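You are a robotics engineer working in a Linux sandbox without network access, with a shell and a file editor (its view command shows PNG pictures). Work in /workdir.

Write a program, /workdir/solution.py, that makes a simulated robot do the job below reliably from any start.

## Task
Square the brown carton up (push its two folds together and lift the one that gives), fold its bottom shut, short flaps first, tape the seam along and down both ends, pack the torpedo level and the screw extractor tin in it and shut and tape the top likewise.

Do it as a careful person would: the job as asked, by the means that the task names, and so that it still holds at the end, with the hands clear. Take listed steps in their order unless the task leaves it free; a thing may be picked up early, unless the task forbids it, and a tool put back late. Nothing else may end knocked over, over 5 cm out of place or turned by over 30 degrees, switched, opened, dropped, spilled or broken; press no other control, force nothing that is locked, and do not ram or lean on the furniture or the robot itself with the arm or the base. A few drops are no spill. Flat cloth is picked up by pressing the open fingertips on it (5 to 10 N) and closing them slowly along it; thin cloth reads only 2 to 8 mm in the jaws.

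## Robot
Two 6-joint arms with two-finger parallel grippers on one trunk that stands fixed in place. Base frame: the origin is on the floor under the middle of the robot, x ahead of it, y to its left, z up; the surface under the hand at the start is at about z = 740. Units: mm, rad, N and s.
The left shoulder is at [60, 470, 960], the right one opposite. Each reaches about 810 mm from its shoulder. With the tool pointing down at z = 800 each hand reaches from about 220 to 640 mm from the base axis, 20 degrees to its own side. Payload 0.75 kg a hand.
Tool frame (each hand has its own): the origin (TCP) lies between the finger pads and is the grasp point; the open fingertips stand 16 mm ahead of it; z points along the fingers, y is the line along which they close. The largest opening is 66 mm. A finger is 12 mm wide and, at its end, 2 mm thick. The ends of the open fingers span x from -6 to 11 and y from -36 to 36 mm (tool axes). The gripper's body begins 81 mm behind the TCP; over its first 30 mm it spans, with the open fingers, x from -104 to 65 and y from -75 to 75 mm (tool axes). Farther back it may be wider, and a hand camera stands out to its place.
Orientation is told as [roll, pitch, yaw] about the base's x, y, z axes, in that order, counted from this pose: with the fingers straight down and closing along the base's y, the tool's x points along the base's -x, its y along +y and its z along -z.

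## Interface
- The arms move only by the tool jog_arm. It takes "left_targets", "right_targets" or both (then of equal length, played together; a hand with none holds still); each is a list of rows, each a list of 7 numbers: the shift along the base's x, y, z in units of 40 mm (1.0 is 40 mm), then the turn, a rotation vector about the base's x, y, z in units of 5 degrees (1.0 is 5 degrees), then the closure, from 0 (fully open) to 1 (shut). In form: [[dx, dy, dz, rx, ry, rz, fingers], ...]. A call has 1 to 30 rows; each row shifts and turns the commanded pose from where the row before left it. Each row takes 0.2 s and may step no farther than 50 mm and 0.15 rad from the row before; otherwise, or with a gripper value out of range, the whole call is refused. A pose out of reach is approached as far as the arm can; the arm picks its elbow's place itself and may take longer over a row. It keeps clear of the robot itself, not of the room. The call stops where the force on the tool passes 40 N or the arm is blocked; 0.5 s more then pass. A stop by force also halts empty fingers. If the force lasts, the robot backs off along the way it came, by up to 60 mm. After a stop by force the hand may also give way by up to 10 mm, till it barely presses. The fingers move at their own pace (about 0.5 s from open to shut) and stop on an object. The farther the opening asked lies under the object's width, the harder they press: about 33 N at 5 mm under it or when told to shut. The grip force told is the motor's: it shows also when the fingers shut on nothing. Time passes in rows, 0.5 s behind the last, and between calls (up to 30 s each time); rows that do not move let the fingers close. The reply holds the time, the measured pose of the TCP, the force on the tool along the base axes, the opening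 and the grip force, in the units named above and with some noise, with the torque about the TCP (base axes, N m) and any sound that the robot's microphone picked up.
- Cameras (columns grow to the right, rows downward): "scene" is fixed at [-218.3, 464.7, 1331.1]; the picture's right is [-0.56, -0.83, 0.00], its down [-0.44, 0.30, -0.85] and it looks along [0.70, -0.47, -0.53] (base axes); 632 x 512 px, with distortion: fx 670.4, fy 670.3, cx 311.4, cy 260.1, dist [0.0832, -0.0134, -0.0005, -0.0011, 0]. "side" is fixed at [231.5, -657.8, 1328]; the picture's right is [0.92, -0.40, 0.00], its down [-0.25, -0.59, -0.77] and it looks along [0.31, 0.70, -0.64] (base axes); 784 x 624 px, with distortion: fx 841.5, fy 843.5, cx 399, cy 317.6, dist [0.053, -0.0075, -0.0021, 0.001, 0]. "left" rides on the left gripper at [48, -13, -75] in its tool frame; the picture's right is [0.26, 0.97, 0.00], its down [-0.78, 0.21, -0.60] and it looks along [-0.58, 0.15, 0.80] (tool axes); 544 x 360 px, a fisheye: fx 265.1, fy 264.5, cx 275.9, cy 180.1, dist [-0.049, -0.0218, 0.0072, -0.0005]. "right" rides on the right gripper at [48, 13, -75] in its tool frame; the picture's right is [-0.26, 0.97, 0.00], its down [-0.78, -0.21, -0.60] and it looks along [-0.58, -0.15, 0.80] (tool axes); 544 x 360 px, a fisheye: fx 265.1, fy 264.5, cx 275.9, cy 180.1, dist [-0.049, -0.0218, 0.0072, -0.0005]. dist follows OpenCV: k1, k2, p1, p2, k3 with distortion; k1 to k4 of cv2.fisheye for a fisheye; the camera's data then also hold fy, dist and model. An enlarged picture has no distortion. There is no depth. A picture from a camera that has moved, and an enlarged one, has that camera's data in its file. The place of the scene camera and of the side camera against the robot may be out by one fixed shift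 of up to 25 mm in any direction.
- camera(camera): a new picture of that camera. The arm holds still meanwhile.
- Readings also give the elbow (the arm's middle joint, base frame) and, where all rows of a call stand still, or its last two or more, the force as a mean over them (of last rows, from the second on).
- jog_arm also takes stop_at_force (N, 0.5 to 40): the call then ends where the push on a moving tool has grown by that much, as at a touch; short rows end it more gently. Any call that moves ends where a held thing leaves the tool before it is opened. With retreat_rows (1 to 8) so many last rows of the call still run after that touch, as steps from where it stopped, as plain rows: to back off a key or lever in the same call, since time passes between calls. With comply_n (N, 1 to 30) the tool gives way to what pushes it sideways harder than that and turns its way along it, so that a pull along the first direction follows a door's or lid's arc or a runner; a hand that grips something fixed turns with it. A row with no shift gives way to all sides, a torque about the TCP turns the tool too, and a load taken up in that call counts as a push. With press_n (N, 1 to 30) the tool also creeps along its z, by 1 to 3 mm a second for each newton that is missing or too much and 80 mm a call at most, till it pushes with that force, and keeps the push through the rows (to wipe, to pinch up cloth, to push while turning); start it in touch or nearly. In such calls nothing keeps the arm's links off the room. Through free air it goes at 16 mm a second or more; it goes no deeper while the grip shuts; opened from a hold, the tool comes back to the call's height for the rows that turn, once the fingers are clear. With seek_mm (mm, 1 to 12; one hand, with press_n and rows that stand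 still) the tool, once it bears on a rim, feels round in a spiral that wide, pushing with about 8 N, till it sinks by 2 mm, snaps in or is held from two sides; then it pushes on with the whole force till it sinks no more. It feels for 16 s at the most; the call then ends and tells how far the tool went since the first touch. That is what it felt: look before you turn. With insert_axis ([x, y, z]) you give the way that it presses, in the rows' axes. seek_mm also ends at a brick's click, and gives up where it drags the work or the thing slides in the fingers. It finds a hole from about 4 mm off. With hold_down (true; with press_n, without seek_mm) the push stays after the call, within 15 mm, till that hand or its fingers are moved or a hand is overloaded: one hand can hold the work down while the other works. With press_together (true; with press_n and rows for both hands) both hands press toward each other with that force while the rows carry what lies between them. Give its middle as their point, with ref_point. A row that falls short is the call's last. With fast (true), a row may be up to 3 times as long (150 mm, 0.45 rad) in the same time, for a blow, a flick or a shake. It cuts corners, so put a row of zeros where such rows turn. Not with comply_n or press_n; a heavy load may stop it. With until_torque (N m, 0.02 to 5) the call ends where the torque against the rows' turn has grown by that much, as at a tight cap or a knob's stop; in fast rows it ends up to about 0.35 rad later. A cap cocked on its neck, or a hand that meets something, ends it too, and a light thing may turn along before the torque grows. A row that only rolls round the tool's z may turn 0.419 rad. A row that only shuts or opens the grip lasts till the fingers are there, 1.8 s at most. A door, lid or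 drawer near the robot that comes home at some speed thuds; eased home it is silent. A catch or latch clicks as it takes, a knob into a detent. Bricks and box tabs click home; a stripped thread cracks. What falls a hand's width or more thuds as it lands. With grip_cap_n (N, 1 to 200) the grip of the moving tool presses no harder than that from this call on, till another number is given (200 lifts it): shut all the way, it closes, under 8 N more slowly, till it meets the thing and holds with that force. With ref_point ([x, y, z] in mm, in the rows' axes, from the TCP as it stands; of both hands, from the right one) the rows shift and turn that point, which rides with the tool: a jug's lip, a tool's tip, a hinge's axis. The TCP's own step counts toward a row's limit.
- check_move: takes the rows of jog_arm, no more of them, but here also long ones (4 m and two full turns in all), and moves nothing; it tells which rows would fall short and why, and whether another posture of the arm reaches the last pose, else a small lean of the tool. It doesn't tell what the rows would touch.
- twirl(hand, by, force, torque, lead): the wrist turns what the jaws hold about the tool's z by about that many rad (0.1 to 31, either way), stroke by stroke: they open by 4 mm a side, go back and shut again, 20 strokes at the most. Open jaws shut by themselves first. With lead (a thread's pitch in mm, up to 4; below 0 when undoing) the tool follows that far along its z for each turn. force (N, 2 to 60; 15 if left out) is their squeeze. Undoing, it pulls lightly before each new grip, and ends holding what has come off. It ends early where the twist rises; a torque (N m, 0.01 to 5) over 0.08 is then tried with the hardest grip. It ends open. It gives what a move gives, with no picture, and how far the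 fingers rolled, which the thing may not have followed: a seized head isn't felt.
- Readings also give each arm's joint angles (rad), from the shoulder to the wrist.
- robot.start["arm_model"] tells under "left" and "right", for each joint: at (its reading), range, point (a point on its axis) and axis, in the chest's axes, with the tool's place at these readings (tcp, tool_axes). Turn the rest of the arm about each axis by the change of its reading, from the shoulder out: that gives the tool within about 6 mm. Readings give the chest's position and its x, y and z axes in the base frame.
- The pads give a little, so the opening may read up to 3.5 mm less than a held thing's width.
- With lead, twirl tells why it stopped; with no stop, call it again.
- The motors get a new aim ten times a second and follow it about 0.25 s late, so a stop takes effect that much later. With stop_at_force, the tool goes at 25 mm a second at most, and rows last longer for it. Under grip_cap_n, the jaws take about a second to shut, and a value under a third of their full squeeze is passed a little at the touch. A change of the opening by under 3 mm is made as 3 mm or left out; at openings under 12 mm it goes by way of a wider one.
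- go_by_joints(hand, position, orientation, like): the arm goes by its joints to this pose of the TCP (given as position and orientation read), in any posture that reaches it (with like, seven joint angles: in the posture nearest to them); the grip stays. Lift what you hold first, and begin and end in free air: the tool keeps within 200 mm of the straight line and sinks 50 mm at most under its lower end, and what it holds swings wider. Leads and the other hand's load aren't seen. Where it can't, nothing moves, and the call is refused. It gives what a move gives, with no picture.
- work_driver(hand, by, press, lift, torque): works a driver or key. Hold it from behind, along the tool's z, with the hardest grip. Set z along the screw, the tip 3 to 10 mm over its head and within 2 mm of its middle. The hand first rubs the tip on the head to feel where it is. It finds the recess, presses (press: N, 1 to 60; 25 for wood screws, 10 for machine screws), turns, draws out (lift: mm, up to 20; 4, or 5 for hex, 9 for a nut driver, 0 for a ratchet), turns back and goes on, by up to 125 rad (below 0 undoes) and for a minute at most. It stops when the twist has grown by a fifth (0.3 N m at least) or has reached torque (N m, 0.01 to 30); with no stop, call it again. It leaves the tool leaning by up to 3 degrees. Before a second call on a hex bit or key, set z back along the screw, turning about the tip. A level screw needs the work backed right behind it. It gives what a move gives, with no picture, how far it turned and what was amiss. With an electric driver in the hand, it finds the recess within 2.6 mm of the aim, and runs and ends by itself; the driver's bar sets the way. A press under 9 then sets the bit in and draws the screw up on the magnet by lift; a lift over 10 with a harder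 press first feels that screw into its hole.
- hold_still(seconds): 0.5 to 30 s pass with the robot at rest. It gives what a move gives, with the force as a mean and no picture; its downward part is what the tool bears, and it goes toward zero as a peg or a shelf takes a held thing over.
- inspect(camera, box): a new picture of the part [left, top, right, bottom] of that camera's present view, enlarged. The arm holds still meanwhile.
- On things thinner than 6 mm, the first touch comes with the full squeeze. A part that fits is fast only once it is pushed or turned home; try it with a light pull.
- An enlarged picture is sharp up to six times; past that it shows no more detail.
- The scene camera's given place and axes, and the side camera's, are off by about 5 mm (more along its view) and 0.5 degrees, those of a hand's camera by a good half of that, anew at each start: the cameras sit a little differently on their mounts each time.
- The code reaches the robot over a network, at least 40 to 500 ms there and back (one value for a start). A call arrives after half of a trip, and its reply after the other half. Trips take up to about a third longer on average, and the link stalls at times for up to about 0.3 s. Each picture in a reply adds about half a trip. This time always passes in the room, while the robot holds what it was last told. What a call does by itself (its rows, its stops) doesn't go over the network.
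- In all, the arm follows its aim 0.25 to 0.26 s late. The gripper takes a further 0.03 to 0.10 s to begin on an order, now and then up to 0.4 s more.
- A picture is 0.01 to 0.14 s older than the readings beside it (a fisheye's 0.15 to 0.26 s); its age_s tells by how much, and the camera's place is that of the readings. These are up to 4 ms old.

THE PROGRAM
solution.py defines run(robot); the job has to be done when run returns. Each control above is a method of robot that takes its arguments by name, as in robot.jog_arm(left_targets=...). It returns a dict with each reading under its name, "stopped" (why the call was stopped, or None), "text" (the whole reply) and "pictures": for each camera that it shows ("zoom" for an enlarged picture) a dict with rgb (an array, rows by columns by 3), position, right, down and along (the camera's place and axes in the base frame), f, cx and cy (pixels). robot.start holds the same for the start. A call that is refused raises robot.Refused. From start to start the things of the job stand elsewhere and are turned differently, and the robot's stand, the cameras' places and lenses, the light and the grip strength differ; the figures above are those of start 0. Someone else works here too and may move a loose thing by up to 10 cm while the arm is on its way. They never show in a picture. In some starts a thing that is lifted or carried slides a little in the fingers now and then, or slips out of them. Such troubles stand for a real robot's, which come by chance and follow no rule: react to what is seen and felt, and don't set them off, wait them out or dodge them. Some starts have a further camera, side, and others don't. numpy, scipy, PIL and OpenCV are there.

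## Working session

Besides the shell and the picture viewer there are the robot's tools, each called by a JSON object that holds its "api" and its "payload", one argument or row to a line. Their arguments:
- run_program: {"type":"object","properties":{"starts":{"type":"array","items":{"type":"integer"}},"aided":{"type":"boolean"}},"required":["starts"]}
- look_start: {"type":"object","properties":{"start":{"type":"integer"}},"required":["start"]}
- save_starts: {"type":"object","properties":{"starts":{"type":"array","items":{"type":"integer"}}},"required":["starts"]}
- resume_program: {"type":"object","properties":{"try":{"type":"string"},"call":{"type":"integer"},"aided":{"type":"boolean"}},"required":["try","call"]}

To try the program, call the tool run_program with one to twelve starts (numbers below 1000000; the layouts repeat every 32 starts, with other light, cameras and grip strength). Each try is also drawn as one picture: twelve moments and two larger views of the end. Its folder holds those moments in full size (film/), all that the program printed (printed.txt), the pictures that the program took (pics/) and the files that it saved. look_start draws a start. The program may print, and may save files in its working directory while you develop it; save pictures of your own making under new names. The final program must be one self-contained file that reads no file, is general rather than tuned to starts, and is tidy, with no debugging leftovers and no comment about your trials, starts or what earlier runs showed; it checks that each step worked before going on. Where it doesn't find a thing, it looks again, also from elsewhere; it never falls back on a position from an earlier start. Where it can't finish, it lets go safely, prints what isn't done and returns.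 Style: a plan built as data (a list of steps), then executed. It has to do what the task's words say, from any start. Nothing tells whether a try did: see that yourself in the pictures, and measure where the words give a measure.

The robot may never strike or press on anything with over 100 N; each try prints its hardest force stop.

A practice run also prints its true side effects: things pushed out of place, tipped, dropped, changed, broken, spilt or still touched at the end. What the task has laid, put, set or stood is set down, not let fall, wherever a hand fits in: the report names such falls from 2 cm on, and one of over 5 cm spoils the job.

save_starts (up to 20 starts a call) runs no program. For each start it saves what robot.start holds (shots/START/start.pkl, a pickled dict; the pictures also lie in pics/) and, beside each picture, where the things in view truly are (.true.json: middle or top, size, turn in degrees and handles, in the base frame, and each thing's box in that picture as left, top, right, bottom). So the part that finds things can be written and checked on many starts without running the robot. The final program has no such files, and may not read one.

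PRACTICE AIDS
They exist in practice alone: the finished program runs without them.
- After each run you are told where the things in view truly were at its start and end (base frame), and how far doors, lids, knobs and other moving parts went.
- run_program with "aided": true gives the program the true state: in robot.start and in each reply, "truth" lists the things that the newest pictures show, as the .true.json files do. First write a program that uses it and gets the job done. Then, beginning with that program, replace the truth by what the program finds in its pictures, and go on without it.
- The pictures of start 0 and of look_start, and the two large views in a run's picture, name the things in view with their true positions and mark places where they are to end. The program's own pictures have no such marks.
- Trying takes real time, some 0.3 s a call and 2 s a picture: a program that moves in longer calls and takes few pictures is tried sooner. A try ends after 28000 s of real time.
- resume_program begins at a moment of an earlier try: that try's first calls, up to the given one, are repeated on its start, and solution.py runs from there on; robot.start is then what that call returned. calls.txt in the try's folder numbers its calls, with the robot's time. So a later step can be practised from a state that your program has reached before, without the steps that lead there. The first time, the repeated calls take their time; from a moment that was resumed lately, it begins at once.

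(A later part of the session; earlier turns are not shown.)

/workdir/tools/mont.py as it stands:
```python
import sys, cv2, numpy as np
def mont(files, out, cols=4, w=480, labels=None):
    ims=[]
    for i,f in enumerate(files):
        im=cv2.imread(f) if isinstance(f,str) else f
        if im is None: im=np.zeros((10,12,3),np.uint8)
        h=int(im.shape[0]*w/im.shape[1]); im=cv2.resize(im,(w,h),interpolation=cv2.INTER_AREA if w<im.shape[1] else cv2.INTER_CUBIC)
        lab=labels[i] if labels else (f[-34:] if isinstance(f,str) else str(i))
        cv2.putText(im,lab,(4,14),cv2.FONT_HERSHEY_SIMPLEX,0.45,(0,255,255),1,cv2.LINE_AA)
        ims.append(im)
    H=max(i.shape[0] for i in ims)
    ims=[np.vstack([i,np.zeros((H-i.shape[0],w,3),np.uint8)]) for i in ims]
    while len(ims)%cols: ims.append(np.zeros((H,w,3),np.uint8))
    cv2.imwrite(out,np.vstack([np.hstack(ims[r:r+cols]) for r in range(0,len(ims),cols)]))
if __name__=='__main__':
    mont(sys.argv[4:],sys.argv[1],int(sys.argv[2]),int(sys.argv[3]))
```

```bash
cd /workdir; cat src/e_tape.py src/f_plan.py
```

```text
# ---------------------------------------------------------------- long flaps


def reach_in(job, hand, x, y, z, dip=50, slew=0):
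    """A hand that points in from its end of the carton, its fingers closing across the seam."""
    side = SIDE[hand]
    return job.rim() @ at(x, y, z) @ rz(slew) @ rx(side * (dip - 90)) @ rz(-90 * side) @ DOWN @ TIPS


def long_flaps(job):
    """The left hand holds its short flap down and backs the carton while the right one folds the near flap;
    then it folds the far flap and stays on both, a fingertip on each side of the seam."""
    def left(x, y, z, dip=50):
        return reach_in(job, "left", x, y, z, dip)

    def near(angle, radius=62, y=45):
        x, z = -85 + radius * sind(angle) - 5 * cosd(angle), 4 + radius * cosd(angle) + 9 * sind(angle) ** 4
        return reach_in(job, "right", x, y, z + 4 * sind(angle) * cosd(angle), slew=-15)

    def far(angle, radius=58):
        return left(52 - radius * sind(angle) + 3 * cosd(angle), 62, 4 + radius * cosd(angle) + 4 * sind(angle))

    job.look(lambda: {"left": left(40, 190, 110), "right": at(z=70) @ near(-25, 62, -150)})
    if job.flaps[2] > 30:
        job.move({"left": left(0, 70, 100)})
        job.move({"left": left(0, 62, 13)}, step=8, touch=True)
        job.press({"left": downward(17)})
        job.flaps = SHUT
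        return
    ready = {"left": left(72, 170, 80, 35), "right": at(z=70) @ near(-25)}
    job.move(ready, grip={"left": 0, "right": 1})
    job.settle(ready)
    job.creased.add(job.height)
    job.move({"left": [left(72, 125, 45, 35), left(72, 92, 12, 35), left(58, 88, -6, 35)]}, step=10, touch=True)
    job.move({"right": [near(-25), near(0), near(15), near(30), near(45), near(60, 60, 32), near(75, 55, 18), near(90, 45, 5)]}, step=10, touch=True)
    job.press({"right": downward(11)})
    job.flaps = NEAR_AJAR
    job.move({"left": [left(66, 75, 15, 40), *(far(angle) for angle in (-12, 0, 15, 30, 45, 60)), far(75, 55), left(0, 62, 13)]}, step=10, touch=True)
    job.press({"left": downward(17)})
    job.flaps = SHUT
    job.move({"right": [at(z=40) @ near(90, 45, 5), at(z=100) @ near(90, 45, -140)]}, step=15, grip={"right": 0}, rest=1)


def long_flaps_down(job):
    borne = 0 < carry(inv(job.rim()) @ job.pose("left"), [0, 0, 16])[2] < 25
    return borne and job.see_carton(job.views()) and min(job.flaps) > 70


# ---------------------------------------------------------------- tape

UPRIGHT = np.array([[0, 0, -1, 0], [0, -1, 0, 0], [-1, 0, 0, 0], [0, 0, 0, 1.0]])  # the gun on the seam, in the carton's axes


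def on_handle(tilt):
    """The right hand in the gun's frame, reaching along the handle toward the roller."""
    return HANDLE @ ry(-tilt) @ rz(180) @ DOWN


def for_taping(thing, seen):
    grip = at(z=29) @ on_handle(36)
    ready = seen.form.roll == 0 and close_to(seen.pose, GUN_STAND, 35, 10)
    return Grasp(at(z=75) @ grip, at(z=30) @ grip, grip, grip) if ready else None


def fetch_gun(job):
    grasp = take(job, GUN, for_taping)
    if grasp is None:
        shift_gun(job, GUN_STAND)
        grasp = take(job, GUN, for_taping)
    require(grasp is not None, "the tape gun does not lie at its stand")
    job.load["right"] = Load(GUN, GUN_STAND @ grasp.grip)
    job.move({"right": at(z=75) @ job.aim["right"]}, step=12)


def holds_gun(job):
    return job.holds("right")


def gun_in_hand(job):
    """The right hand's pose in the gun's frame, as the left camera sees it: the gun sags and slides in the fingers."""
    view, hand = job.view("left"), job.pose("right")

    def held(values):
        return at(*values[:3]) @ on_handle(values[3])

    fits = [fit([view], lambda values: carry(hand @ inv(held(values)), TAPE_SHAPE), [0, 0, 0, tilt], [5, 2, 6, 6], ORANGE) for tilt in (50, 43, 36)]
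    fits = [found for found in fits if found.share > 0.5 and abs(found.values[0]) < 12]
    return held(max(fits, key=merit).values) if fits else on_handle(46)


def tape(job):
    """Stick the tape's end on the right end wall, roll it up, along the seam and down the left end wall, and cut it."""
    hand, top, held = "right", job.rim() @ at(z=6), on_handle(50)
    track = (7, 14, 0)[job.tapings[job.height] % 3]  # a further strip runs a little to one side
    job.tapings[job.height] += 1

    def gun(y, z, lean, x=0):
        """The hand's pose for a place of the roller; the farther over the gun leans, the more it sags off the seam."""
        return top @ at(track + max(0, lean) / 4 + x, y, z) @ rx(-lean) @ UPRIGHT @ held

    def roll(stops, along=0, up=0, step=8):
        job.move({hand: [gun(*stop) for stop in stops]}, step=step, touch=True, push={hand: top[:3, :3] @ [0, along, up]})

    def aside(x, y, z):
        return top @ at(x, y, z) @ ry(50) @ rz(180) @ DOWN @ TIPS

    job.travel(hand, gun(-165, 45, 5), high=True)
    require(job.holds(hand), "the tape gun slipped out of the fingers")
    held = gun_in_hand(job)
    job.point[hand] = place(inv(held))
    job.move({hand: [gun(-165, 10, 0, -7), gun(-160, -52, -5, -7)]}, step=15)
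    job.move({hand: gun(-150, -52, -5, -7)}, step=6)
    job.heard.clear()
    roll([(-135, -52, -5, -7)] * 3, 16, step=5)
    roll([(-135, -10, -5, -7)], 16, 3, step=5)
    for higher in (3, 15):  # till the top bears the roller
        roll([(-135, 30 + higher, -5, -7)], 13, 3, step=5)
        job.move({hand: gun(-104, 26 + higher, -5)}, step=5)
        roll([(-104, 12, -5)] * 2, 0, -15, step=5)
        if job.pose(hand)[2, 3] > job.aim[hand][2, 3] - 7:
            break
    roll([(-90, 12, -5), (0, 12, -10)], 3, -15)
    job.move({"left": [at(z=30) @ job.aim["left"], at(*top[:3, :3] @ [20, 60, 60]) @ job.aim["left"]]})
    job.swing({"left": aside(90, 50, 50)})
    job.move({"left": [aside(66, 40, 18), aside(62, 40, 6)]}, step=8, touch=True)
    job.press({"left": downward(15)})
    roll([(60, 12, 0), (100, 12, 30), (115, 12, 57, -2), (126, 12, 57, -2)], 3, -15)
    job.move({hand: [gun(134, 14, 57, -2), gun(152, 12, 57, -2)]}, step=5)
    job.move({hand: gun(150, -4, 58, -2)}, step=6)
    roll([(135, -4, 58)] * 3, -11, step=5)
    roll([(135, -46, 58, 7)], -11, -3, step=5)
    roll([(135, -50, 45, 7), (137, -50, 33, 7)], -7)
    job.move({hand: [gun(165, -50, 35), gun(180, 45, 30), gun(195, 70, 30)]}, step=15)
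    job.point[hand] = np.zeros(3)
    job.move({"left": at(z=60) @ job.aim["left"]}, step=15)
    job.swing({"left": HOME["left"]})


def tape_cut(job):
    return job.heard["rip"] > 0 and job.heard["snap"] > 0


def lay_gun_down(job, goal):
    if job.load["right"]:
        put_back(job, "right")
    else:
        shift_gun(job, goal)


def tape_shows(view, rim, strip):
    """For each y and z on the carton's middle line, whether it is richer in colour than the card beside it, or glossy."""
    def colours(xs):
        pixels = view.pixels(carry(rim, [[(x, y, z) for x in xs] for y, z in strip]))
        return np.stack([view.sample(view.rgb[..., k], pixels, 0.0) + 0.01 for k in (0, 2)])

    red, blue = np.median(colours((-10, -5, 5, 10)), axis=2)
    beside = colours((-42, -36, 36, 42))
    card_red, card_blue = beside[:, np.arange(len(strip)), beside[0].argmax(axis=1)]
    return (red > 0.5 * card_red) & ((card_blue / card_red - blue / red > 0.12) | (red + blue > 1.25 * (card_red + card_blue)))


def over_ends(job):
    return {"left": reach_in(job, "left", 0, 150, 80, 80), "right": reach_in(job, "right", -40, -140, 60, 85)}


def look_down_ends(job):
    for hand, pose in over_ends(job).items():
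        job.travel(hand, pose, grip={hand: 0})
    job.move({hand: reach_in(job, hand, 0, SIDE[hand] * 150, 20, 85) for hand in HANDS}, rest=1)


def taped(job):
    """Whether tape shows all along the seam and down both end walls."""
    views = job.views()
    job.move(over_ends(job))
    require(job.see_carton(views), "the carton is not to be seen")
    seam = np.any([tape_shows(view, job.rim(), [(y, 6) for y in range(-110, 111, 20)]) for view in views], axis=0)
    ends = [tape_shows(view, job.rim(), [(SIDE[view.hand] * 123.7, z) for z in (-7, -24, -42)]) for view in views]
    return seam.all() and np.all(ends)


# ---------------------------------------------------------------- the plan


def let_go(job):
    """Set down what the hands hold and bring them clear, whatever stops them on the way."""
    job.point, job.sure = {hand: np.zeros(3) for hand in HANDS}, False
    for hand in HANDS:
        if job.load[hand] and not job.holds(hand):
            name = job.load[hand].thing.name
            pose, form = job.things[name]
            job.things[name] = Sighting(at(*(place(job.pose(hand)) - place(job.load[hand].taken_at))[:2]) @ pose, form)
            job.load[hand] = None
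    with suppress(Trouble):
        job.move({hand: at(z=15) @ job.pose(hand) @ at(z=-30) for hand in HANDS}, step=10,
                 grip={hand: 0 for hand in HANDS if not job.load[hand]})
    for hand in HANDS:
        with suppress(Trouble):
            job.rise(hand, max(1020, job.aim[hand][2, 3] + 110 * job.holds(hand)))
    for hand in HANDS:
        with suppress(Trouble):
            put_back(job, hand)
        with suppress(Trouble):
            job.travel(hand, HOME[hand])


def hands_clear(job):
    return not any(job.load.values()) and all(job.pose(hand)[2, 3] > 1000 for hand in HANDS)


# do(job, *arguments) acts and worked(job, *arguments) checks; after a failure the job goes on `back` steps earlier.
Step = namedtuple("Step", "what do worked arguments back", defaults=((), 0))


def shut_and_tape(end, height):
    return [
        Step(f"fold the {end}'s short flaps", short_flaps, short_flaps_down),
        Step(f"turn the carton to tape its {end}", swivel, stands_at, (TAPING[height],)),
        Step(f"fold the {end}'s long flaps", long_flaps, long_flaps_down),
        Step(f"take the tape gun for the {end}", fetch_gun, holds_gun, back=2),
        Step(f"tape the {end}", tape, tape_cut, back=3),
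        Step(f"lay the tape gun down after the {end}", lay_gun_down, gun_lies, (GUN_STAND,)),
        Step(f"look the {end}'s tape over", look_down_ends, taped, back=5),
    ]


PLAN = [
    Step("find the things", survey, all_found),
    Step("slide the tape gun to its stand", shift_gun, gun_lies, (GUN_STAND,)),
    Step("put the tin and the level aside", park, parked),
    Step("slide the flat carton into reach", slide_flat, lies_ready),
    Step("square the carton up", square, is_square, back=1),
    Step("stand the carton bottom up", stand, stands),
    *shut_and_tape("bottom", ON_FLAPS),
    Step("turn the carton back", swivel, stands_at, (PACKING,)),
    Step("turn the carton over", turn_over, stands_open),
    Step("pack the tin", pack, packed, (TIN, -1)),
    Step("pack the level", pack, packed, (LEVEL, 1)),
    *shut_and_tape("top", ON_BOTTOM),
    Step("put the tape gun back in its place", shift_gun, gun_lies, (None,)),
    Step("bring the hands clear", let_go, hands_clear),
]
TRIES = 6  # for each step


def execute(job, index=0):
    failures = Counter()
    while index < len(PLAN):
        step = PLAN[index]
        try:
            step.do(job, *step.arguments)
            require(step.worked(job, *step.arguments), "the check shows that it has not worked")
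            index += 1
        except Trouble as trouble:
            print(f"Trouble in the step '{step.what}': {trouble}")
            let_go(job)
            failures[index] += 1
            if failures[index] == TRIES:
                print("Not done:", "; ".join(step.what for step in PLAN[index:]))
                return
            index -= step.back
    print("The carton is packed and taped shut.")


def run(robot):
    execute(Job(robot))
```

```bash
cd /workdir; ls runs/093_start50/pics | awk 'NR%1==0' | tr '\n' ' ' | cut -c1-3000; echo; ls runs/093_start50; grep -n -E "^ *(25[0-2]|32[7-9]) " runs/093_start50/calls.txt | cut -c1-150
```

```text
000_left.json 000_left.png 000_right.json 000_right.png 000_scene.json 000_scene.png 000_side.json 000_side.png 002_left.json 002_left.png 003_right.json 003_right.png 006_left.json 006_left.png 007_right.json 007_right.png 011_left.json 011_left.png 012_right.json 012_right.png 014_left.json 014_left.png 015_right.json 015_right.png 018_left.json 018_left.png 019_right.json 019_right.png 021_left.json 021_left.png 022_right.json 022_right.png 025_left.json 025_left.png 026_right.json 026_right.png 029_right.json 029_right.png 033_right.json 033_right.png 044_right.json 044_right.png 047_left.json 047_left.png 051_left.json 051_left.png 053_left.json 053_left.png 057_left.json 057_left.png 061_left.json 061_left.png 072_left.json 072_left.png 075_left.json 075_left.png 078_left.json 078_left.png 089_left.json 089_left.png 092_left.json 092_left.png 096_left.json 096_left.png 108_left.json 108_left.png 111_left.json 111_left.png 115_left.json 115_left.png 127_left.json 127_left.png 130_left.json 130_left.png 131_right.json 131_right.png 138_left.json 138_left.png 139_right.json 139_right.png 141_left.json 141_left.png 142_right.json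 142_right.png 160_left.json 160_left.png 161_right.json 161_right.png 163_left.json 163_left.png 164_right.json 164_right.png 167_left.json 167_left.png 168_right.json 168_right.png 170_left.json 170_left.png 171_right.json 171_right.png 190_left.json 190_left.png 191_right.json 191_right.png 194_left.json 194_left.png 195_right.json 195_right.png 209_left.json 209_left.png 210_right.json 210_right.png 213_left.json 213_left.png 214_right.json 214_right.png 229_left.json 229_left.png 230_right.json 230_right.png 234_right.json 234_right.png 237_right.json 237_right.png 245_left.json 245_left.png 282_right.json 282_right.png 290_left.json 290_left.png 291_right.json 291_right.png 293_side.json 293_side.png 299_left.json 299_left.png 300_right.json 300_right.png 302_left.json 302_left.png 303_right.json 303_right.png 305_left.json 305_left.png 306_right.json 306_right.png 308_left.json 308_left.png 309_right.json 309_right.png 314_left.json 314_left.png 315_right.json 315_right.png 319_right.json 319_right.png 322_right.json 322_right.png 330_left.json 330_left.png 365_right.json 365_right.png 373_left.json 373_left.png 374_right.json 374_right.png 376_side.json 376_side.png 382_left.json 382_left.png 383_right.json 383_right.png 385_left.json 385_left.png 386_right.json 386_right.png 388_left.json 388_left.png 389_right.json 389_right.png 391_left.json 391_left.png 392_right.json 392_right.png 399_left.json 399_left.png 400_right.json 400_right.png 404_right.json 404_right.png 407_right.json 407_right.png 414_left.json 414_left.png 449_right.json 449_right.png 457_left.json 457_left.png 458_right.json 458_right.png 461_left.json 461_left.png 462_right.json 462_right.png 474_left.json 474_left.png 475_right.json 475_right.png 478_left.json 478_left.png 479_right.json 479_right.png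 492_left.json 492_left.png 493_right.jso

calls.txt
film
film.png
log.txt
pics
printed.txt
solution.py
state.txt
views.pkl
250:250 432.2 s camera
251:251 432.4 s camera
252:252 433.7 s jog_arm
327:327 607.8 s camera
328:328 608.0 s camera
329:329 609.3 s jog_arm
```

```bash
cd /workdir; python3 tools/mont.py /tmp/m.png 3 544 runs/093_start50/pics/{291,374,458}_right.png runs/093_start50/pics/{290,373,457}_left.png; ls runs/093_start44/pics | grep -E "^(4[6-9]|5)" | grep png | tr '\n' ' '
```

```text
465_left.png 466_right.png 468_side.png 475_left.png 476_right.png 479_left.png 480_right.png 482_left.png 483_right.png 485_left.png 486_right.png 492_left.png 493_right.png 496_right.png 498_right.png 506_left.png 540_right.png 548_left.png 549_right.png 552_right.png 555_right.png 563_right.png 
```

View /tmp/m.png

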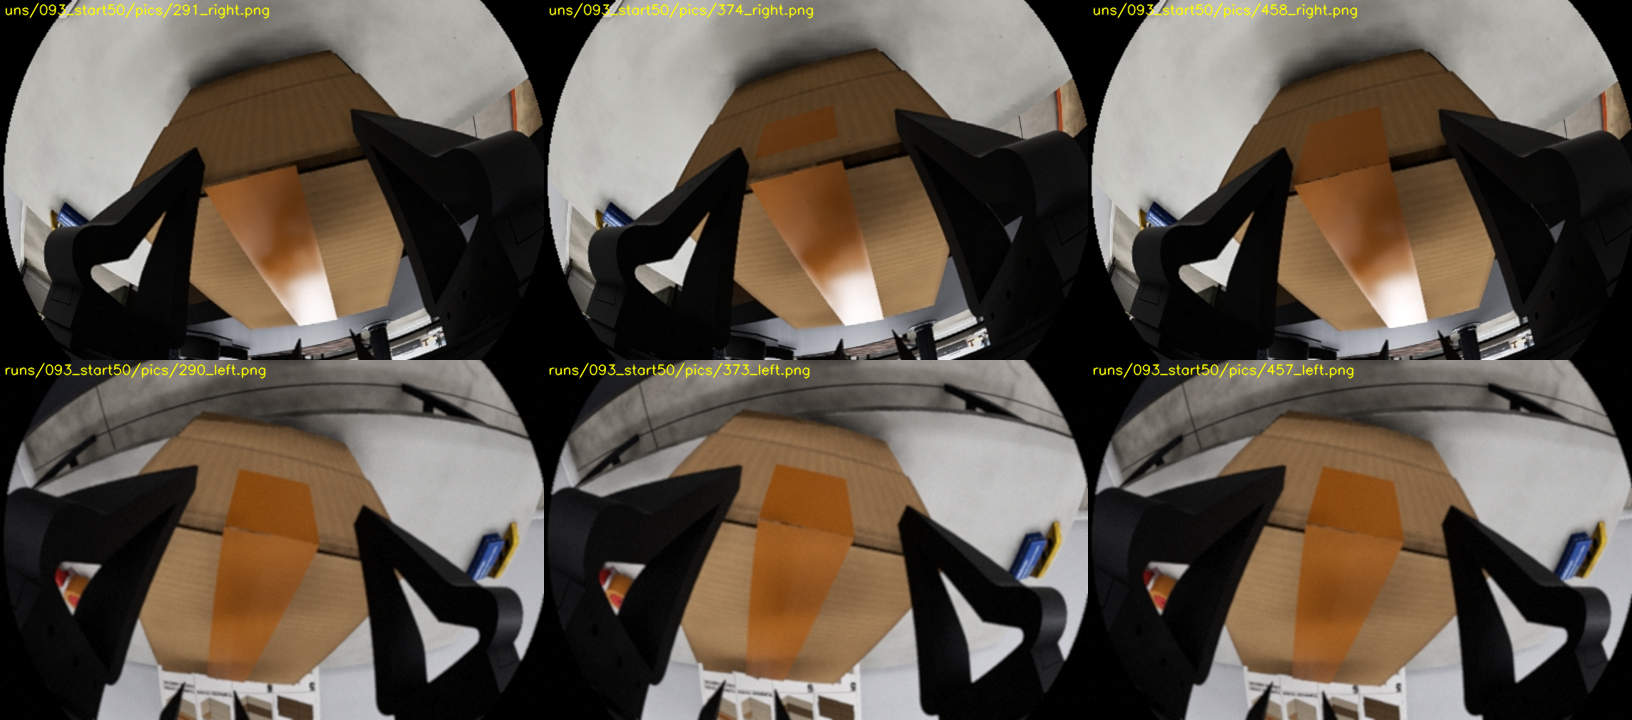

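```bash
cd /workdir; grep -E "^m tape:|STEP (10|21)|gun_in_hand|held|roller" runs/093_start50/log.txt | cut -c1-170 | sed -n 1,90p
```

```text
STEP 10 tape the bottom t=313/431
m tape:16 #207 | r(602 -396 1318) e(24 3 -12) F(3 -2 -9) w22
m tape:16 #208 | r(440 -392 1167) e(-11 -3 14)(-1 5 0) F(11 0 0) w22
m tape:16 #209 | r(556 -171 1154) e(-9 -1 -8) F(-20 -9 -15) w22 WARN {'right beyond': 8}
   true (394 -109) 68 z876 tilt 90 wall 90 bottom 90 90 90 90 top 0 0 5 -2 | inhand (-1 -2 46)(-2 -15 0) roller (-46 -156 39) lean 5 side -16 steer 0 #210
m tape:20 #211 | r(581 -196 1058) e(-3 -1 -3) F(1 0 2) w22
m tape:21 #212 | r(577 -192 1055) e(2 -1 -7) F(18 4 -1) w22
m tape:23 #213 | r(544 -167 1050) e(-18 18 -11)(-1 1 4) F(26 3 -1) w24
m tape:24 #214 | r(546 -162 1103) e(-15 24 0)(1 1 4) F(5 -1 -11) w24
m tape:26 #215 | r(542 -161 1159) e(-19 24 13)(2 1 2) F(-17 -5 -13) w22
m tape:27 #216 | r(541 -164 1138) e(5 3 -5) F(23 6 3) w22
m tape:28 #217 | r(529 -168 1132) e(-6 -1 7) F(11 3 16) w22 TEXT heard: rip
m tape:31 #218 | r(446 -133 1118) e(-8 0 -3) F(13 3 12) w23 TEXT heard: rip, rip
m tape:32 #219 | l(269 -36 1004) e(0 -3 -5) F(5 -15 -1) w66
m tape:33 #220 | l(389 6 995) e(1 2 5) F(-13 9 -2) w66
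m tape:34 #221 | l(385 -25 947) e(-2 1 2) F(-1 2 5) w66
m tape:35 #222 | l(384 -27 947) e(-2 -1 1) F(-1 0 14) w66
m tape:35 #223 | l(382 -27 947) e(-4 -1 1) F(10 -9 21) w66 TEXT heard: rip
m tape:35 #224 | l(382 -27 946) e(-5 -1 1) F(3 -1 21) w66
m tape:35 #225 | l(382 -27 946) e(-4 -2 1) F(6 -4 27) w66
m tape:36 #227 | r(136 3 1062) e(-18 -2 -7)(-3 0 3) F(2 -12 -5) w22 TEXT heard: rip
m tape:37 #228 | r(120 11 1086) e(-9 -4 16) F(4 -13 -6) w22
m tape:38 #229 | r(130 13 1051) e(0 -2 0) F(-1 1 0) w22
m tape:39 #230 | r(154 8 1044) e(10 -3 -7) F(-8 11 -9) w23 TEXT heard: rip
m tape:40 #231 | r(159 10 1004) e(12 -7 -5) F(-9 3 2) w24 TEXT heard: rip
m tape:41 #232 | r(207 -13 1057) e(3 0 3) F(-8 13 -3) w24
m tape:42 #233 | r(156 3 1180) e(0 5 2) F(2 -13 -10) w23 TEXT heard: snap
m tape:44 #234 | l(387 -27 996) e(1 -2 -9) F(1 -1 -7) w66
m tape:45 #235 | l(379 329 1054) e(-1 -1 14) F(10 -5 3) w66
STEP 10 tape the bottom t=488/661
m tape:16 #284 | r(601 -406 1321) e(21 -4 -8) F(2 0 -10) w22
m tape:16 #285 | r(422 -390 1160) e(-9 1 13)(-1 5 -1) F(12 -1 0) w22
m tape:16 #286 | r(559 -162 1148) e(-12 -2 -14) F(-22 -10 -15) w22 WARN {'right beyond': 15}
   true (397 -103) 68 z876 tilt 90 wall 90 bottom 90 90 90 90 top 0 0 0 2 | inhand (1 -5 34)(1 -12 0) roller (-33 -152 29) lean 4 side -13 steer 2 #287
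m tape:20 #288 | r(586 -186 1058) e(-5 -2 -4) F(2 1 2) w22
m tape:21 #289 | r(584 -181 1053) e(2 0 -8) F(20 4 -1) w22
m tape:23 #290 | r(553 -158 1052) e(-15 17 -10)(-1 1 4) F(28 4 -2) w24
m tape:24 #291 | r(553 -152 1109) e(-15 23 5)(0 0 4) F(-3 -4 -12) w24 TEXT heard: rip
m tape:26 #292 | r(550 -150 1163) e(-18 25 17)(2 1 3) F(-21 -6 -15) w22
m tape:27 #293 | r(549 -154 1139) e(7 3 -3) F(26 7 4) w22
m tape:28 #294 | r(536 -158 1128) e(-6 -2 3) F(12 3 16) w22 TEXT heard: snap, rip
m tape:31 #295 | r(450 -123 1118) e(-10 0 -3) F(14 4 13) w23 TEXT heard: rip, rip
m tape:32 #296 | l(281 -38 1001) e(-1 -3 -7) F(5 -16 -2) w66
m tape:33 #297 | l(395 10 997) e(3 2 8)(1 3 0) F(-4 3 2) w66
m tape:34 #298 | l(386 -19 947) e(-4 3 2) F(2 0 6) w66
m tape:35 #299 | l(385 -21 947) e(-5 1 1) F(2 -2 16) w66
m tape:35 #300 | l(385 -22 947) e(-5 0 1) F(4 -3 19) w66
m tape:35 #301 | l(384 -22 946) e(-6 0 1) F(5 -2 22) w66
m tape:35 #302 | l(383 -22 946) e(-7 0 1) F(5 -4 26) w66
m tape:36 #304 | r(140 13 1062) e(-20 -2 -8)(-3 0 3) F(4 -12 -5) w22 TEXT heard: rip
m tape:37 #305 | r(126 21 1087) e(-10 -4 17) F(3 -14 -6) w22
m tape:38 #306 | r(136 22 1050) e(0 -3 -2) F(1 -4 -1) w22
m tape:39 #307 | r(160 20 1046) e(10 -1 -5) F(-8 16 -7) w23 TEXT heard: rip
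m tape:40 #308 | r(164 21 1004) e(11 -6 -6) F(-6 2 2) w24 TEXT heard: rip
m tape:41 #309 | r(212 -1 1057) e(1 2 3) F(-7 13 -2) w24
m tape:42 #310 | r(164 15 1180) e(1 6 3) F(1 -13 -11) w22 TEXT heard: snap
m tape:44 #311 | l(389 -23 996) e(-1 -1 -9) F(1 -2 -6) w66
m tape:45 #312 | l(380 331 1054) e(0 1 14) F(12 -6 3) w66
STEP 10 tape the bottom t=665/873
m tape:16 #363 | r(600 -407 1322) e(20 -5 -7) F(4 0 -9) w22
m tape:16 #364 | r(441 -388 1161) e(-6 0 9)(-1 5 -1) F(11 -1 -2) w22
m tape:16 #365 | r(557 -173 1154) e(-11 -1 -8) F(-21 -8 -15) w22 WARN {'right beyond': 9}
   true (397 -103) 68 z876 tilt 90 wall 90 bottom 90 90 90 90 top 0 0 0 2 | inhand (-1 -5 42)(0 -14 0) roller (-51 -155 38) lean 5 side -15 steer 1 #366
m tape:20 #367 | r(583 -198 1058) e(-3 -2 -4) F(2 1 2) w22
m tape:21 #368 | r(580 -192 1058) e(3 1 -4) F(6 0 -5) w22
m tape:23 #369 | r(548 -171 1049) e(-15 16 -13)(-1 1 4) F(20 3 -5) w24
m tape:24 #370 | r(549 -166 1103) e(-14 21 -1)(0 0 4) F(6 -1 -11) w24 TEXT heard: rip
m tape:26 #371 | r(546 -164 1161) e(-17 23 14)(2 1 2) F(-20 -7 -14) w22 TEXT heard: rip
m tape:27 #372 | r(543 -167 1137) e(6 2 -6) F(23 6 3) w22
m tape:28 #373 | r(531 -170 1128) e(-6 -1 2) F(15 4 17) w22 TEXT heard: rip
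m tape:31 #374 | r(448 -133 1119) e(-8 2 -2) F(14 2 11) w22 TEXT heard: rip, rip
m tape:32 #375 | l(281 -36 1002) e(-2 -1 -6) F(4 -16 -1) w66
m tape:33 #376 | l(395 10 996) e(3 2 6) F(-14 10 -2) w66
m tape:34 #377 | l(386 -20 947) e(-4 1 2) F(2 -1 6) w66
m tape:35 #378 | l(385 -21 947) e(-5 0 1) F(4 -3 14) w66
m tape:35 #379 | l(384 -22 947) e(-6 0 1) F(0 -1 18) w66
m tape:35 #380 | l(384 -23 946) e(-7 -1 1) F(3 -2 22) w66
m tape:35 #381 | l(383 -23 946) e(-7 -2 1) F(4 -2 26) w66
m tape:36 #383 | r(138 -2 1062) e(-16 -3 -8)(-3 0 2) F(4 -12 -5) w22 TEXT heard: rip
m tape:37 #384 | r(121 8 1089) e(-9 -3 19) F(5 -11 -6) w22
m tape:38 #385 | r(130 9 1051) e(0 -3 0) F(-1 0 2) w22
m tape:39 #386 | r(156 4 1046) e(11 -3 -6) F(-8 14 -6) w23 TEXT heard: rip
m tape:40 #387 | r(160 7 1003) e(12 -7 -6) F(-6 2 2) w24 TEXT heard: rip
m tape:41 #388 | r(209 -16 1055) e(3 1 1) F(-6 17 -1) w24
m tape:42 #389 | r(158 0 1178) e(1 5 0) F(2 -13 -12) w23 TEXT heard: snap
m tape:44 #390 | l(388 -22 997) e(-3 -1 -8) F(0 -1 -6) w66
m tape:45 #391 | l(381 331 1054) e(1 1 14) F(12 -5 3) w66
STEP 21 tape the top t=1011/1245
m tape:16 #550 | r(601 -401 1322) e(23 -3 -9) F(4 0 -10) w22
m tape:16 #551 | r(503 -395 1192) e(-8 -2 7)(-1 6 -1) F(15 -1 3) w22
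```

```bash
cd /workdir; cat tools/tx.py; python3 tools/tx.py 093 2>&1 | tail -40
```

```text
import glob,re,sys
for f in sorted(glob.glob('/workdir/runs/%s_*/log.txt'%sys.argv[1])):
    L=open(f).read().split('\n'); out=[]
    for a,b in zip(L,L[1:]):
        m=re.search(r'roller \((-?\d+) (-?\d+) (-?\d+)\)',b)
        if m and a.startswith('m tape') and '| r(' in a:
            x,y,z=map(int,m.groups())
            if (131<=abs(y)<=141 and z<5) or (abs(y)<145 and z<15): out.append('%d@%d,%d%s'%(x,y,z,'*' if 'rip' in a else ''))
        if a.startswith('  tape '): out.append(a.split()[-1])
        if a.startswith('STEP') and 'tape the' in a: out.append('\n   ')
    print(f.split('/')[-2],' '.join(out))
093_start40 
    ..########## ####.####### ### ### 
    ############ ###..####### ### ###
093_start43 
    #.########## ####.####### ### ### 
    ############ ###..####### ### ###
093_start44 
    ############ ####.####### ### ### 
    ############ ############ ..# ### 
    ############ ####.####### ### ###
093_start49 
    #.########## ####.####### ### ### 
    ############ ##...####### ### ###
093_start50 
    #.########## #####.###### ### ... 
    #.########## ############ ### .## 
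    #..######### ############ ### ### 
    #.########## ####.####### ### ###
093_start54 
    #.########## ####.####### ### ### 
    ############ ##..######## ### ###
093_start55 
    ..########## #####.###### ### ### 
    #.########## ####.####### ### ###
093_start57 
    ..########## ###.######## ### ### 
    ############ ##.######### ### ###
093_start58 
    .########### ####.####### ### ### 
    ############ ##...####### ### ###
093_start59 
    .########### ############ ### ### 
    ############ ###..####### ### ###
093_start62 
    .########### ####.####### ### ### 
    ############ ############ ### ###
093_start70 
    #.########## ####.####### ### ### 
    ############ ###.######## ### ###
```

```bash
cd /workdir; for f in runs/09[23]_*/log.txt; do echo $(basename $(dirname $f)) $(grep -o "inhand.*steer -\?[0-9]*" $f | sed 's/inhand//; s/roller/R/; s/lean/L/; s/side/S/; s/steer/st/' | tr '\n' '|'); done | cut -c1-230
```

```text
092_start32 (2 -3 -11)(1 3 -1) R (14 -159 40) L 4 S 3 st 1| (2 -2 -12)(2 3 0) R (16 -158 45) L 5 S 4 st 2|
092_start33 (3 -2 -1)(1 1 0) R (7 -162 39) L 5 S 1 st 1| (6 -3 -2)(-1 2 -1) R (3 -157 38) L 5 S 2 st 0|
092_start35 (4 1 -16)(1 4 0) R (19 -161 38) L 5 S 4 st 1| (8 -1 -17)(-1 5 0) R (22 -160 38) L 6 S 5 st -1|
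092_start37 (-3 -3 46)(-1 -14 0) R (-37 -160 42) L 5 S -14 st 0| (6 -4 -8)(-1 3 0) R (13 -158 42) L 5 S 3 st -2|
092_start38 (2 0 20)(1 -6 -1) R (-14 -160 40) L 5 S -6 st 1| (9 0 19)(0 -4 -1) R (-21 -157 39) L 5 S -4 st 2|
092_start39 (7 -2 1)(0 1 0) R (8 -163 33) L 5 S 1 st 1| (4 -3 1)(0 1 0) R (3 -155 40) L 5 S 1 st 1|
092_start41 (2 0 0)(2 2 -1) R (4 -164 41) L 5 S 2 st 2| (3 0 0)(1 2 -1) R (3 -158 44) L 5 S 2 st 1|
092_start47 (6 -4 -3)(1 2 -1) R (8 -161 37) L 5 S 2 st 1| (6 -3 -4)(0 2 0) R (9 -160 43) L 6 S 3 st 1| (6 -5 -1)(0 2 -1) R (17 -159 41) L 5 S 2 st -1|
092_start48 (-3 0 37)(0 -12 0) R (-31 -163 47) L 5 S -12 st 1| (-2 -1 40)(-1 -12 -1) R (-35 -158 49) L 5 S -12 st 1|
092_start51 (4 1 -5)(-1 2 0) R (10 -164 38) L 5 S 2 st -1| (4 -2 -4)(1 2 0) R (6 -161 40) L 5 S 2 st 1|
092_start53 (1 0 -11)(-1 4 0) R (17 -160 38) L 5 S 3 st -1| (-3 2 -32)(-2 8 1) R (36 -160 49) L 6 S 8 st -3|
092_start56 (6 -1 -5)(0 2 0) R (10 -160 40) L 5 S 2 st 0| (4 -2 28)(-2 -8 -1) R (-31 -157 44) L 5 S -8 st 0|
093_start40 (3 0 -4)(0 2 0) R (10 -163 41) L 5 S 2 st 1| (3 1 -8)(-1 3 0) R (8 -158 40) L 5 S 3 st -1|
093_start43 (8 -3 -4)(1 1 0) R (8 -160 32) L 5 S 1 st 1| (6 -2 -22)(2 5 1) R (26 -156 39) L 6 S 5 st 1|
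093_start44 (4 -4 -8)(-2 3 -1) R (17 -160 37) L 5 S 3 st -2| (7 -4 -1)(0 1 -1) R (1 -155 37) L 5 S 1 st 1| (3 -3 -11)(1 3 0) R (24 -160 41) L 5 S 4 st 1|
093_start49 (-2 -2 39)(0 -13 0) R (-32 -162 42) L 5 S -13 st 1| (0 0 38)(0 -12 0) R (-36 -161 46) L 6 S -12 st 2|
093_start50 (-1 -2 46)(-2 -15 0) R (-46 -156 39) L 5 S -16 st 0| (1 -5 34)(1 -12 0) R (-33 -152 29) L 4 S -13 st 2| (-1 -5 42)(0 -14 0) R (-51 -155 38) L 5 S -15 st 1| (-2 -5 42)(1 -15 0) R (-40 -153 46) L 5 S -15 st 2|
093_start54 (4 0 -7)(-1 2 0) R (15 -162 36) L 5 S 2 st -1| (3 -2 -9)(0 3 -1) R (13 -156 41) L 5 S 3 st 0|
093_start55 (-2 -3 46)(1 -15 -1) R (-36 -155 41) L 4 S -15 st 2| (6 -2 -6)(3 2 0) R (7 -159 40) L 5 S 2 st 3|
093_start57 (1 -2 27)(1 -9 0) R (-20 -162 41) L 5 S -9 st 2| (5 -2 13)(-1 -3 0) R (-10 -158 40) L 6 S -3 st 0|
093_start58 (-3 -5 38)(2 -13 0) R (-28 -156 44) L 4 S -13 st 3| (-3 0 47)(-1 -15 0) R (-41 -159 46) L 6 S -15 st 1|
093_start59 (7 -3 -3)(-1 1 0) R (12 -168 32) L 5 S 1 st -0| (8 -4 -8)(0 2 0) R (8 -159 36) L 6 S 2 st 0|
093_start62 (3 -6 -15)(1 4 -1) R (26 -158 39) L 4 S 4 st 0| (5 -4 -14)(2 4 0) R (21 -154 39) L 6 S 4 st 1|
093_start70 (3 1 -8)(1 3 0) R (14 -164 40) L 5 S 3 st 1| (5 2 -9)(0 3 0) R (14 -158 41) L 5 S 3 st -0|
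```

```bash
cd /workdir; cat src/a_arms.py
```

```text
"""Erects the brown carton, packs the torpedo level and the screw extractor tin in it and tapes it shut.

The job is the list PLAN at the end of this file. Everything is found with the two hand cameras.
"""
from collections import Counter, namedtuple
from contextlib import suppress
from copy import copy
from itertools import product

import cv2
import numpy as np
from scipy.ndimage import map_coordinates
from scipy.spatial.transform import Rotation

# ---------------------------------------------------------------- geometry
# Poses are 4 x 4 matrices; lengths are in mm and angles in degrees unless noted.


def at(x=0.0, y=0.0, z=0.0):
    pose = np.eye(4)
    pose[:3, 3] = x, y, z
    return pose


def turn(rotvec):
    pose = np.eye(4)
    pose[:3, :3] = cv2.Rodrigues(np.asarray(rotvec, float))[0]
    return pose


def rx(angle):
    return turn([np.radians(angle), 0, 0])


def ry(angle):
    return turn([0, np.radians(angle), 0])


def rz(angle):
    return turn([0, 0, np.radians(angle)])


def inv(pose):
    return np.linalg.inv(pose)


def place(pose):
    return pose[:3, 3]


def heading(pose):
    return np.degrees(np.arctan2(pose[1, 0], pose[0, 0]))


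def carry(pose, points):
    return np.asarray(points, float) @ pose[:3, :3].T + pose[:3, 3]


def between(a, b):
    """Shift and rotation vector (rad), in base axes, that lead from pose a to pose b."""
    return place(b) - place(a), Rotation.from_matrix(b[:3, :3] @ a[:3, :3].T).as_rotvec()


def blend(a, b, part):
    shift, rotvec = between(a, b)
    pose = turn(rotvec * part) @ a
    pose[:3, 3] = place(a) + shift * part
    return pose


def sind(angle):
    return np.sin(np.radians(angle))


def cosd(angle):
    return np.cos(np.radians(angle))


def norm(vector):
    return float(np.linalg.norm(vector))


def wrap(angle, period=360.0):
    return (angle + period / 2) % period - period / 2


# ---------------------------------------------------------------- arms

HANDS = ("left", "right")
SIDE = {"left": 1, "right": -1}
TABLE = 740.0
DOWN = np.diag([-1.0, 1.0, -1.0, 1.0])
TIPS = at(z=-16)  # pose of the fingertips -> pose of the TCP
UPPER_ARM, ELBOW_OFFSET, FOREARM, WRIST = np.hypot(300, 60), np.arctan2(60, 300), 300.0, 199.7
REACH = 590.0  # shoulder to wrist
LIMITS = np.array([[-3.05, 3.05], [-1.81, 1.22], [0.04, 3.10], [-3.05, 3.05], [-1.83, 2.19], [-3.05, 3.05]])
FRICTION = np.array([0.003, 0.014, 0.0083, 0, 0, 0])  # rad by which each joint trails its aim
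STIFFNESS = np.array([150e3, 160e3, 230e3, 120e3, 120e3, 120e3])  # N mm / rad
ENOUGH_FORCE = 27.0  # N in the readings, friction included; the robot stops at 40
RAISED = np.radians([0, -4, 82])  # the first three joints of an arm that has room to turn its wrist
HOME = {hand: at(380, SIDE[hand] * 330, 1040) @ DOWN for hand in HANDS}


def shoulder(hand):
    return np.array([60.0, 470.0 * SIDE[hand], 960.0])


def stretch(hand, pose):
    return norm(carry(pose, [0, 0, -WRIST]) - shoulder(hand))


def joints_for(hand, pose, bend=1):
    """The six joint angles (rad) for a TCP pose; the sign of `bend` tells which way the wrist is bent."""
    wrist = carry(pose, [0, 0, -WRIST]) - shoulder(hand)
    span = np.clip(norm(wrist), 20.0, UPPER_ARM + FOREARM - 0.5)
    swing = np.arctan2(wrist[1], wrist[0])
    lift = (np.pi / 2 - np.arctan2(wrist[2], np.hypot(*wrist[:2]))
            - np.arccos((UPPER_ARM ** 2 + span ** 2 - FOREARM ** 2) / (2 * UPPER_ARM * span)))
    elbow = np.pi - np.arccos((UPPER_ARM ** 2 + FOREARM ** 2 - span ** 2) / (2 * UPPER_ARM * FOREARM))
    m = (turn([0, np.pi / 2 - lift - elbow, 0]) @ turn([0, 0, -swing]) @ pose @ ry(-90))[:3, :3]
    roll, pitch, spin = np.arctan2(m[1, 0], -m[2, 0]), np.arccos(np.clip(m[0, 0], -1, 1)), np.arctan2(m[0, 1], m[0, 2])
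    sign, half = -SIDE[hand], np.pi * (bend < 0)
    return np.array([sign * swing, lift - ELBOW_OFFSET, elbow + ELBOW_OFFSET,
                     wrap(sign * roll + half, 2 * np.pi), pitch * np.cos(half), wrap(sign * spin + half, 2 * np.pi)])


def links(hand, q):
    """Elbow, wrist and TCP pose for six joint angles."""
    sign = -SIDE[hand]
    base = at(*shoulder(hand)) @ turn([0, 0, sign * q[0]])
    elbow = base @ turn([0, q[1] + ELBOW_OFFSET, 0]) @ at(z=UPPER_ARM)
    wrist = elbow @ turn([0, q[2] - ELBOW_OFFSET - np.pi / 2, 0]) @ at(x=FOREARM)
    tool = wrist @ turn([sign * q[3], 0, 0]) @ turn([0, q[4], 0]) @ turn([sign * q[5], 0, 0]) @ ry(90) @ at(z=WRIST)
    return place(elbow), place(wrist), tool


def give(hand, q, force, point):
    """How far the joints' aims have to lie ahead for a point of the hand to push with this force."""
    if not np.any(force):
        return np.zeros(6)
    before = carry(links(hand, q)[2], point)
    return np.array([(carry(links(hand, q + nudge)[2], point) - before) @ force / 1e-4 for nudge in np.eye(6) * 1e-4]) / STIFFNESS


def slack(q):
    return float(np.minimum(q - LIMITS[:, 0], LIMITS[:, 1] - q).min())


def comfortable(hand, pose):
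    q = joints_for(hand, pose)
    return stretch(hand, pose) < REACH - 4 and slack(q) > 0.15 and q[4] > 0.25


def closure(width):
    return 1 - min(width, 66) / 66


def downward(force):
    return np.array([0.0, 0.0, -force])


class Trouble(Exception):
    """Something did not work."""


def require(condition, trouble):
    if not condition:
        raise Trouble(trouble)


class Arms:
    """Moves the hands along paths and makes up for the friction and the give of the soft joints."""

    def __init__(self, robot):
        self.robot = robot
        self.reply = robot.start
        self.heard = Counter()
        self.errors = {hand: np.zeros(12) for hand in HANDS}  # of the six joints' readings and of the camera's mount
        self.aim = {hand: self.pose(hand) for hand in HANDS}
        self.lead = {hand: np.zeros(6) for hand in HANDS}  # of the joints' aims, against friction
        self.push = {hand: np.zeros(3) for hand in HANDS}
        self.point = {hand: np.zeros(3) for hand in HANDS}  # that pushes, in the tool's axes
        self.grip = {hand: 0.0 for hand in HANDS}

    def joints(self, hand):
        return np.delete(self.reply[hand + "_joint angles"], 2)

    def pose(self, hand):
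        pose = turn(Rotation.from_euler("xyz", self.reply[hand + "_orientation"]).as_rotvec()) @ DOWN
        pose[:3, 3] = self.reply[hand + "_position"]
        q = self.joints(hand)
        return links(hand, q + np.radians(self.errors[hand][:6]))[2] @ inv(links(hand, q)[2]) @ pose

    def width(self, hand):
        return self.reply[hand + "_width"]

    def rows(self, hand, beats):
        """The rows of jog_arm for a list of (pose, closure, force)."""
        bend, zero = self.joints(hand)[4], np.radians(self.errors[hand][:6])

        def command(q):
            return links(hand, q + self.lead[hand] + give(hand, q, self.push[hand], self.point[hand]))[2]

        q = joints_for(hand, self.aim[hand], bend) - zero
        sent, rows = command(q), []
        for pose, self.grip[hand], self.push[hand] in beats:
            beyond = max(0.0, stretch(hand, pose) - REACH)
            self.aim[hand] = at(*(shoulder(hand) - carry(pose, [0, 0, -WRIST])) * beyond / (beyond + REACH)) @ pose
            before, q = q, joints_for(hand, self.aim[hand], bend) - zero
            self.lead[hand] = np.clip(self.lead[hand] + 5 * (q - before), -FRICTION, FRICTION)
            target = command(q)
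            shift, rotvec = between(sent, target)
            part = min(1.0, 49 / max(norm(shift), 1e-6), 0.147 / max(norm(rotvec), 1e-6))
            sent = blend(sent, target, part)
            rows.append([round(float(v), 5) for v in (*shift * part / 40, *np.degrees(rotvec * part) / 5, self.grip[hand])])
        return rows

    def jog(self, beats):
        try:
            self.reply = self.robot.jog_arm(**{hand + "_targets": self.rows(hand, part) for hand, part in beats.items()})
            stopped = self.reply["stopped"]
            self.heard.update(self.reply["text"].partition("heard: ")[2].split("\n")[0].split(", "))
        except self.robot.Refused as refusal:
            stopped = f"a move was refused ({refusal})"
        for hand in beats:
            if stopped or f"{hand} hand out of reach" in self.reply["text"]:
                self.aim[hand], self.lead[hand], self.push[hand] = self.pose(hand), np.zeros(6), np.zeros(3)
        require(not stopped, stopped)

    def move(self, paths, step=25.0, grip=None, push=None, touch=False, rest=0):
        """Play equally long lists of poses, one list a hand, with `step` mm a row at most and `rest` still rows.

        `grip` and `push` give, by hand, the closure and the force to end with. With `touch` the hands end against
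        something and keep their aims; in free air the next move starts from where they have got to."""
        paths = {hand: [self.aim[hand], *(path if isinstance(path, list) else [path])] for hand, path in paths.items()}
        spans = [[between(a, b) for a, b in zip(path, path[1:])] for path in paths.values()]
        counts = [int(np.ceil(max(max(norm(shift) / step, norm(rotvec) / min(0.115, step / 150), 0.1) for shift, rotvec in legs)))
                  for legs in zip(*spans)]
        total, beats = sum(counts), {}
        for hand, path in paths.items():
            poses = [blend(a, b, (k + 1) / count) for a, b, count in zip(path, path[1:], counts) for k in range(count)]
            more_grip = (grip or {}).get(hand, self.grip[hand]) - self.grip[hand]
            more_push = (push or {}).get(hand, np.zeros(3)) - self.push[hand]
            beats[hand] = [(pose, self.grip[hand] + more_grip * min(1, k / total), self.push[hand] + more_push * min(1, k / min(4, total + rest)))
                           for k, pose in enumerate(poses + path[-1:] * rest, 1)]
        for first in range(0, total + rest, 30):
            self.jog({hand: part[first:first + 30] for hand, part in beats.items()})
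        for hand in paths:
            if not touch and not self.push[hand].any():
                self.aim[hand] = self.pose(hand)

    def press(self, forces):
        """Push where the hands are, with as much of these forces as the robot's limit allows. Returns that part."""
        for part in np.linspace(0.5, 1, 4):
            self.move({hand: self.aim[hand] for hand in forces}, push={hand: part * force for hand, force in forces.items()}, rest=2)
            if max(norm(self.reply[hand + "_force"]) for hand in forces) > ENOUGH_FORCE:
                break
        return part

    def fingers(self, hand, width, touch=False):
        self.move({hand: self.aim[hand]}, grip={hand: closure(width)}, touch=touch, rest=2)

    def settle(self, targets, within=2.5):
        """Creep the hands onto their targets in free air."""
        for _ in range(2):
            off = {hand: pose for hand, pose in targets.items() if norm(place(self.pose(hand)) - place(pose)) > within}
            if off:
                self.move(off, step=10)

    def swing(self, targets, grip=None):
        """Go to the targets with the joints turning evenly."""
        ends = {hand: [joints_for(hand, pose, self.joints(hand)[4]) for pose in (self.aim[hand], target)] for hand, target in targets.items()}
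        for count in range(1, 200):
            paths = {hand: [links(hand, q)[2] for q in np.linspace(*pair, count + 1)] for hand, pair in ends.items()}
            legs = [between(a, b) for path in paths.values() for a, b in zip(path, path[1:])]
            if all(norm(shift) < 38 and norm(rotvec) < 0.11 for shift, rotvec in legs):
                break
        self.move({hand: path[1:] for hand, path in paths.items()}, step=40, grip=grip, rest=1)

    def travel(self, hand, target, grip=None, high=False):
        """Swing to the target, by way of the raised arm if told so or if the wrist has far to turn."""
        wrists = [joints_for(hand, pose, self.joints(hand)[4])[3:] for pose in (self.aim[hand], target)]
        if high or abs(wrists[0][0] - wrists[1][0]) > 1:
            for wrist in wrists:
                self.swing({hand: links(hand, np.r_[RAISED, wrist])[2]})
        self.swing({hand: target}, grip)

    def view(self, hand):
        view = View(self.robot.camera(camera=hand)["pictures"][hand], hand, self.joints(hand))
        view.pose = view.corrected(self.errors[hand])
        return view

    def views(self):
        return [self.view(hand) for hand in HANDS]
```

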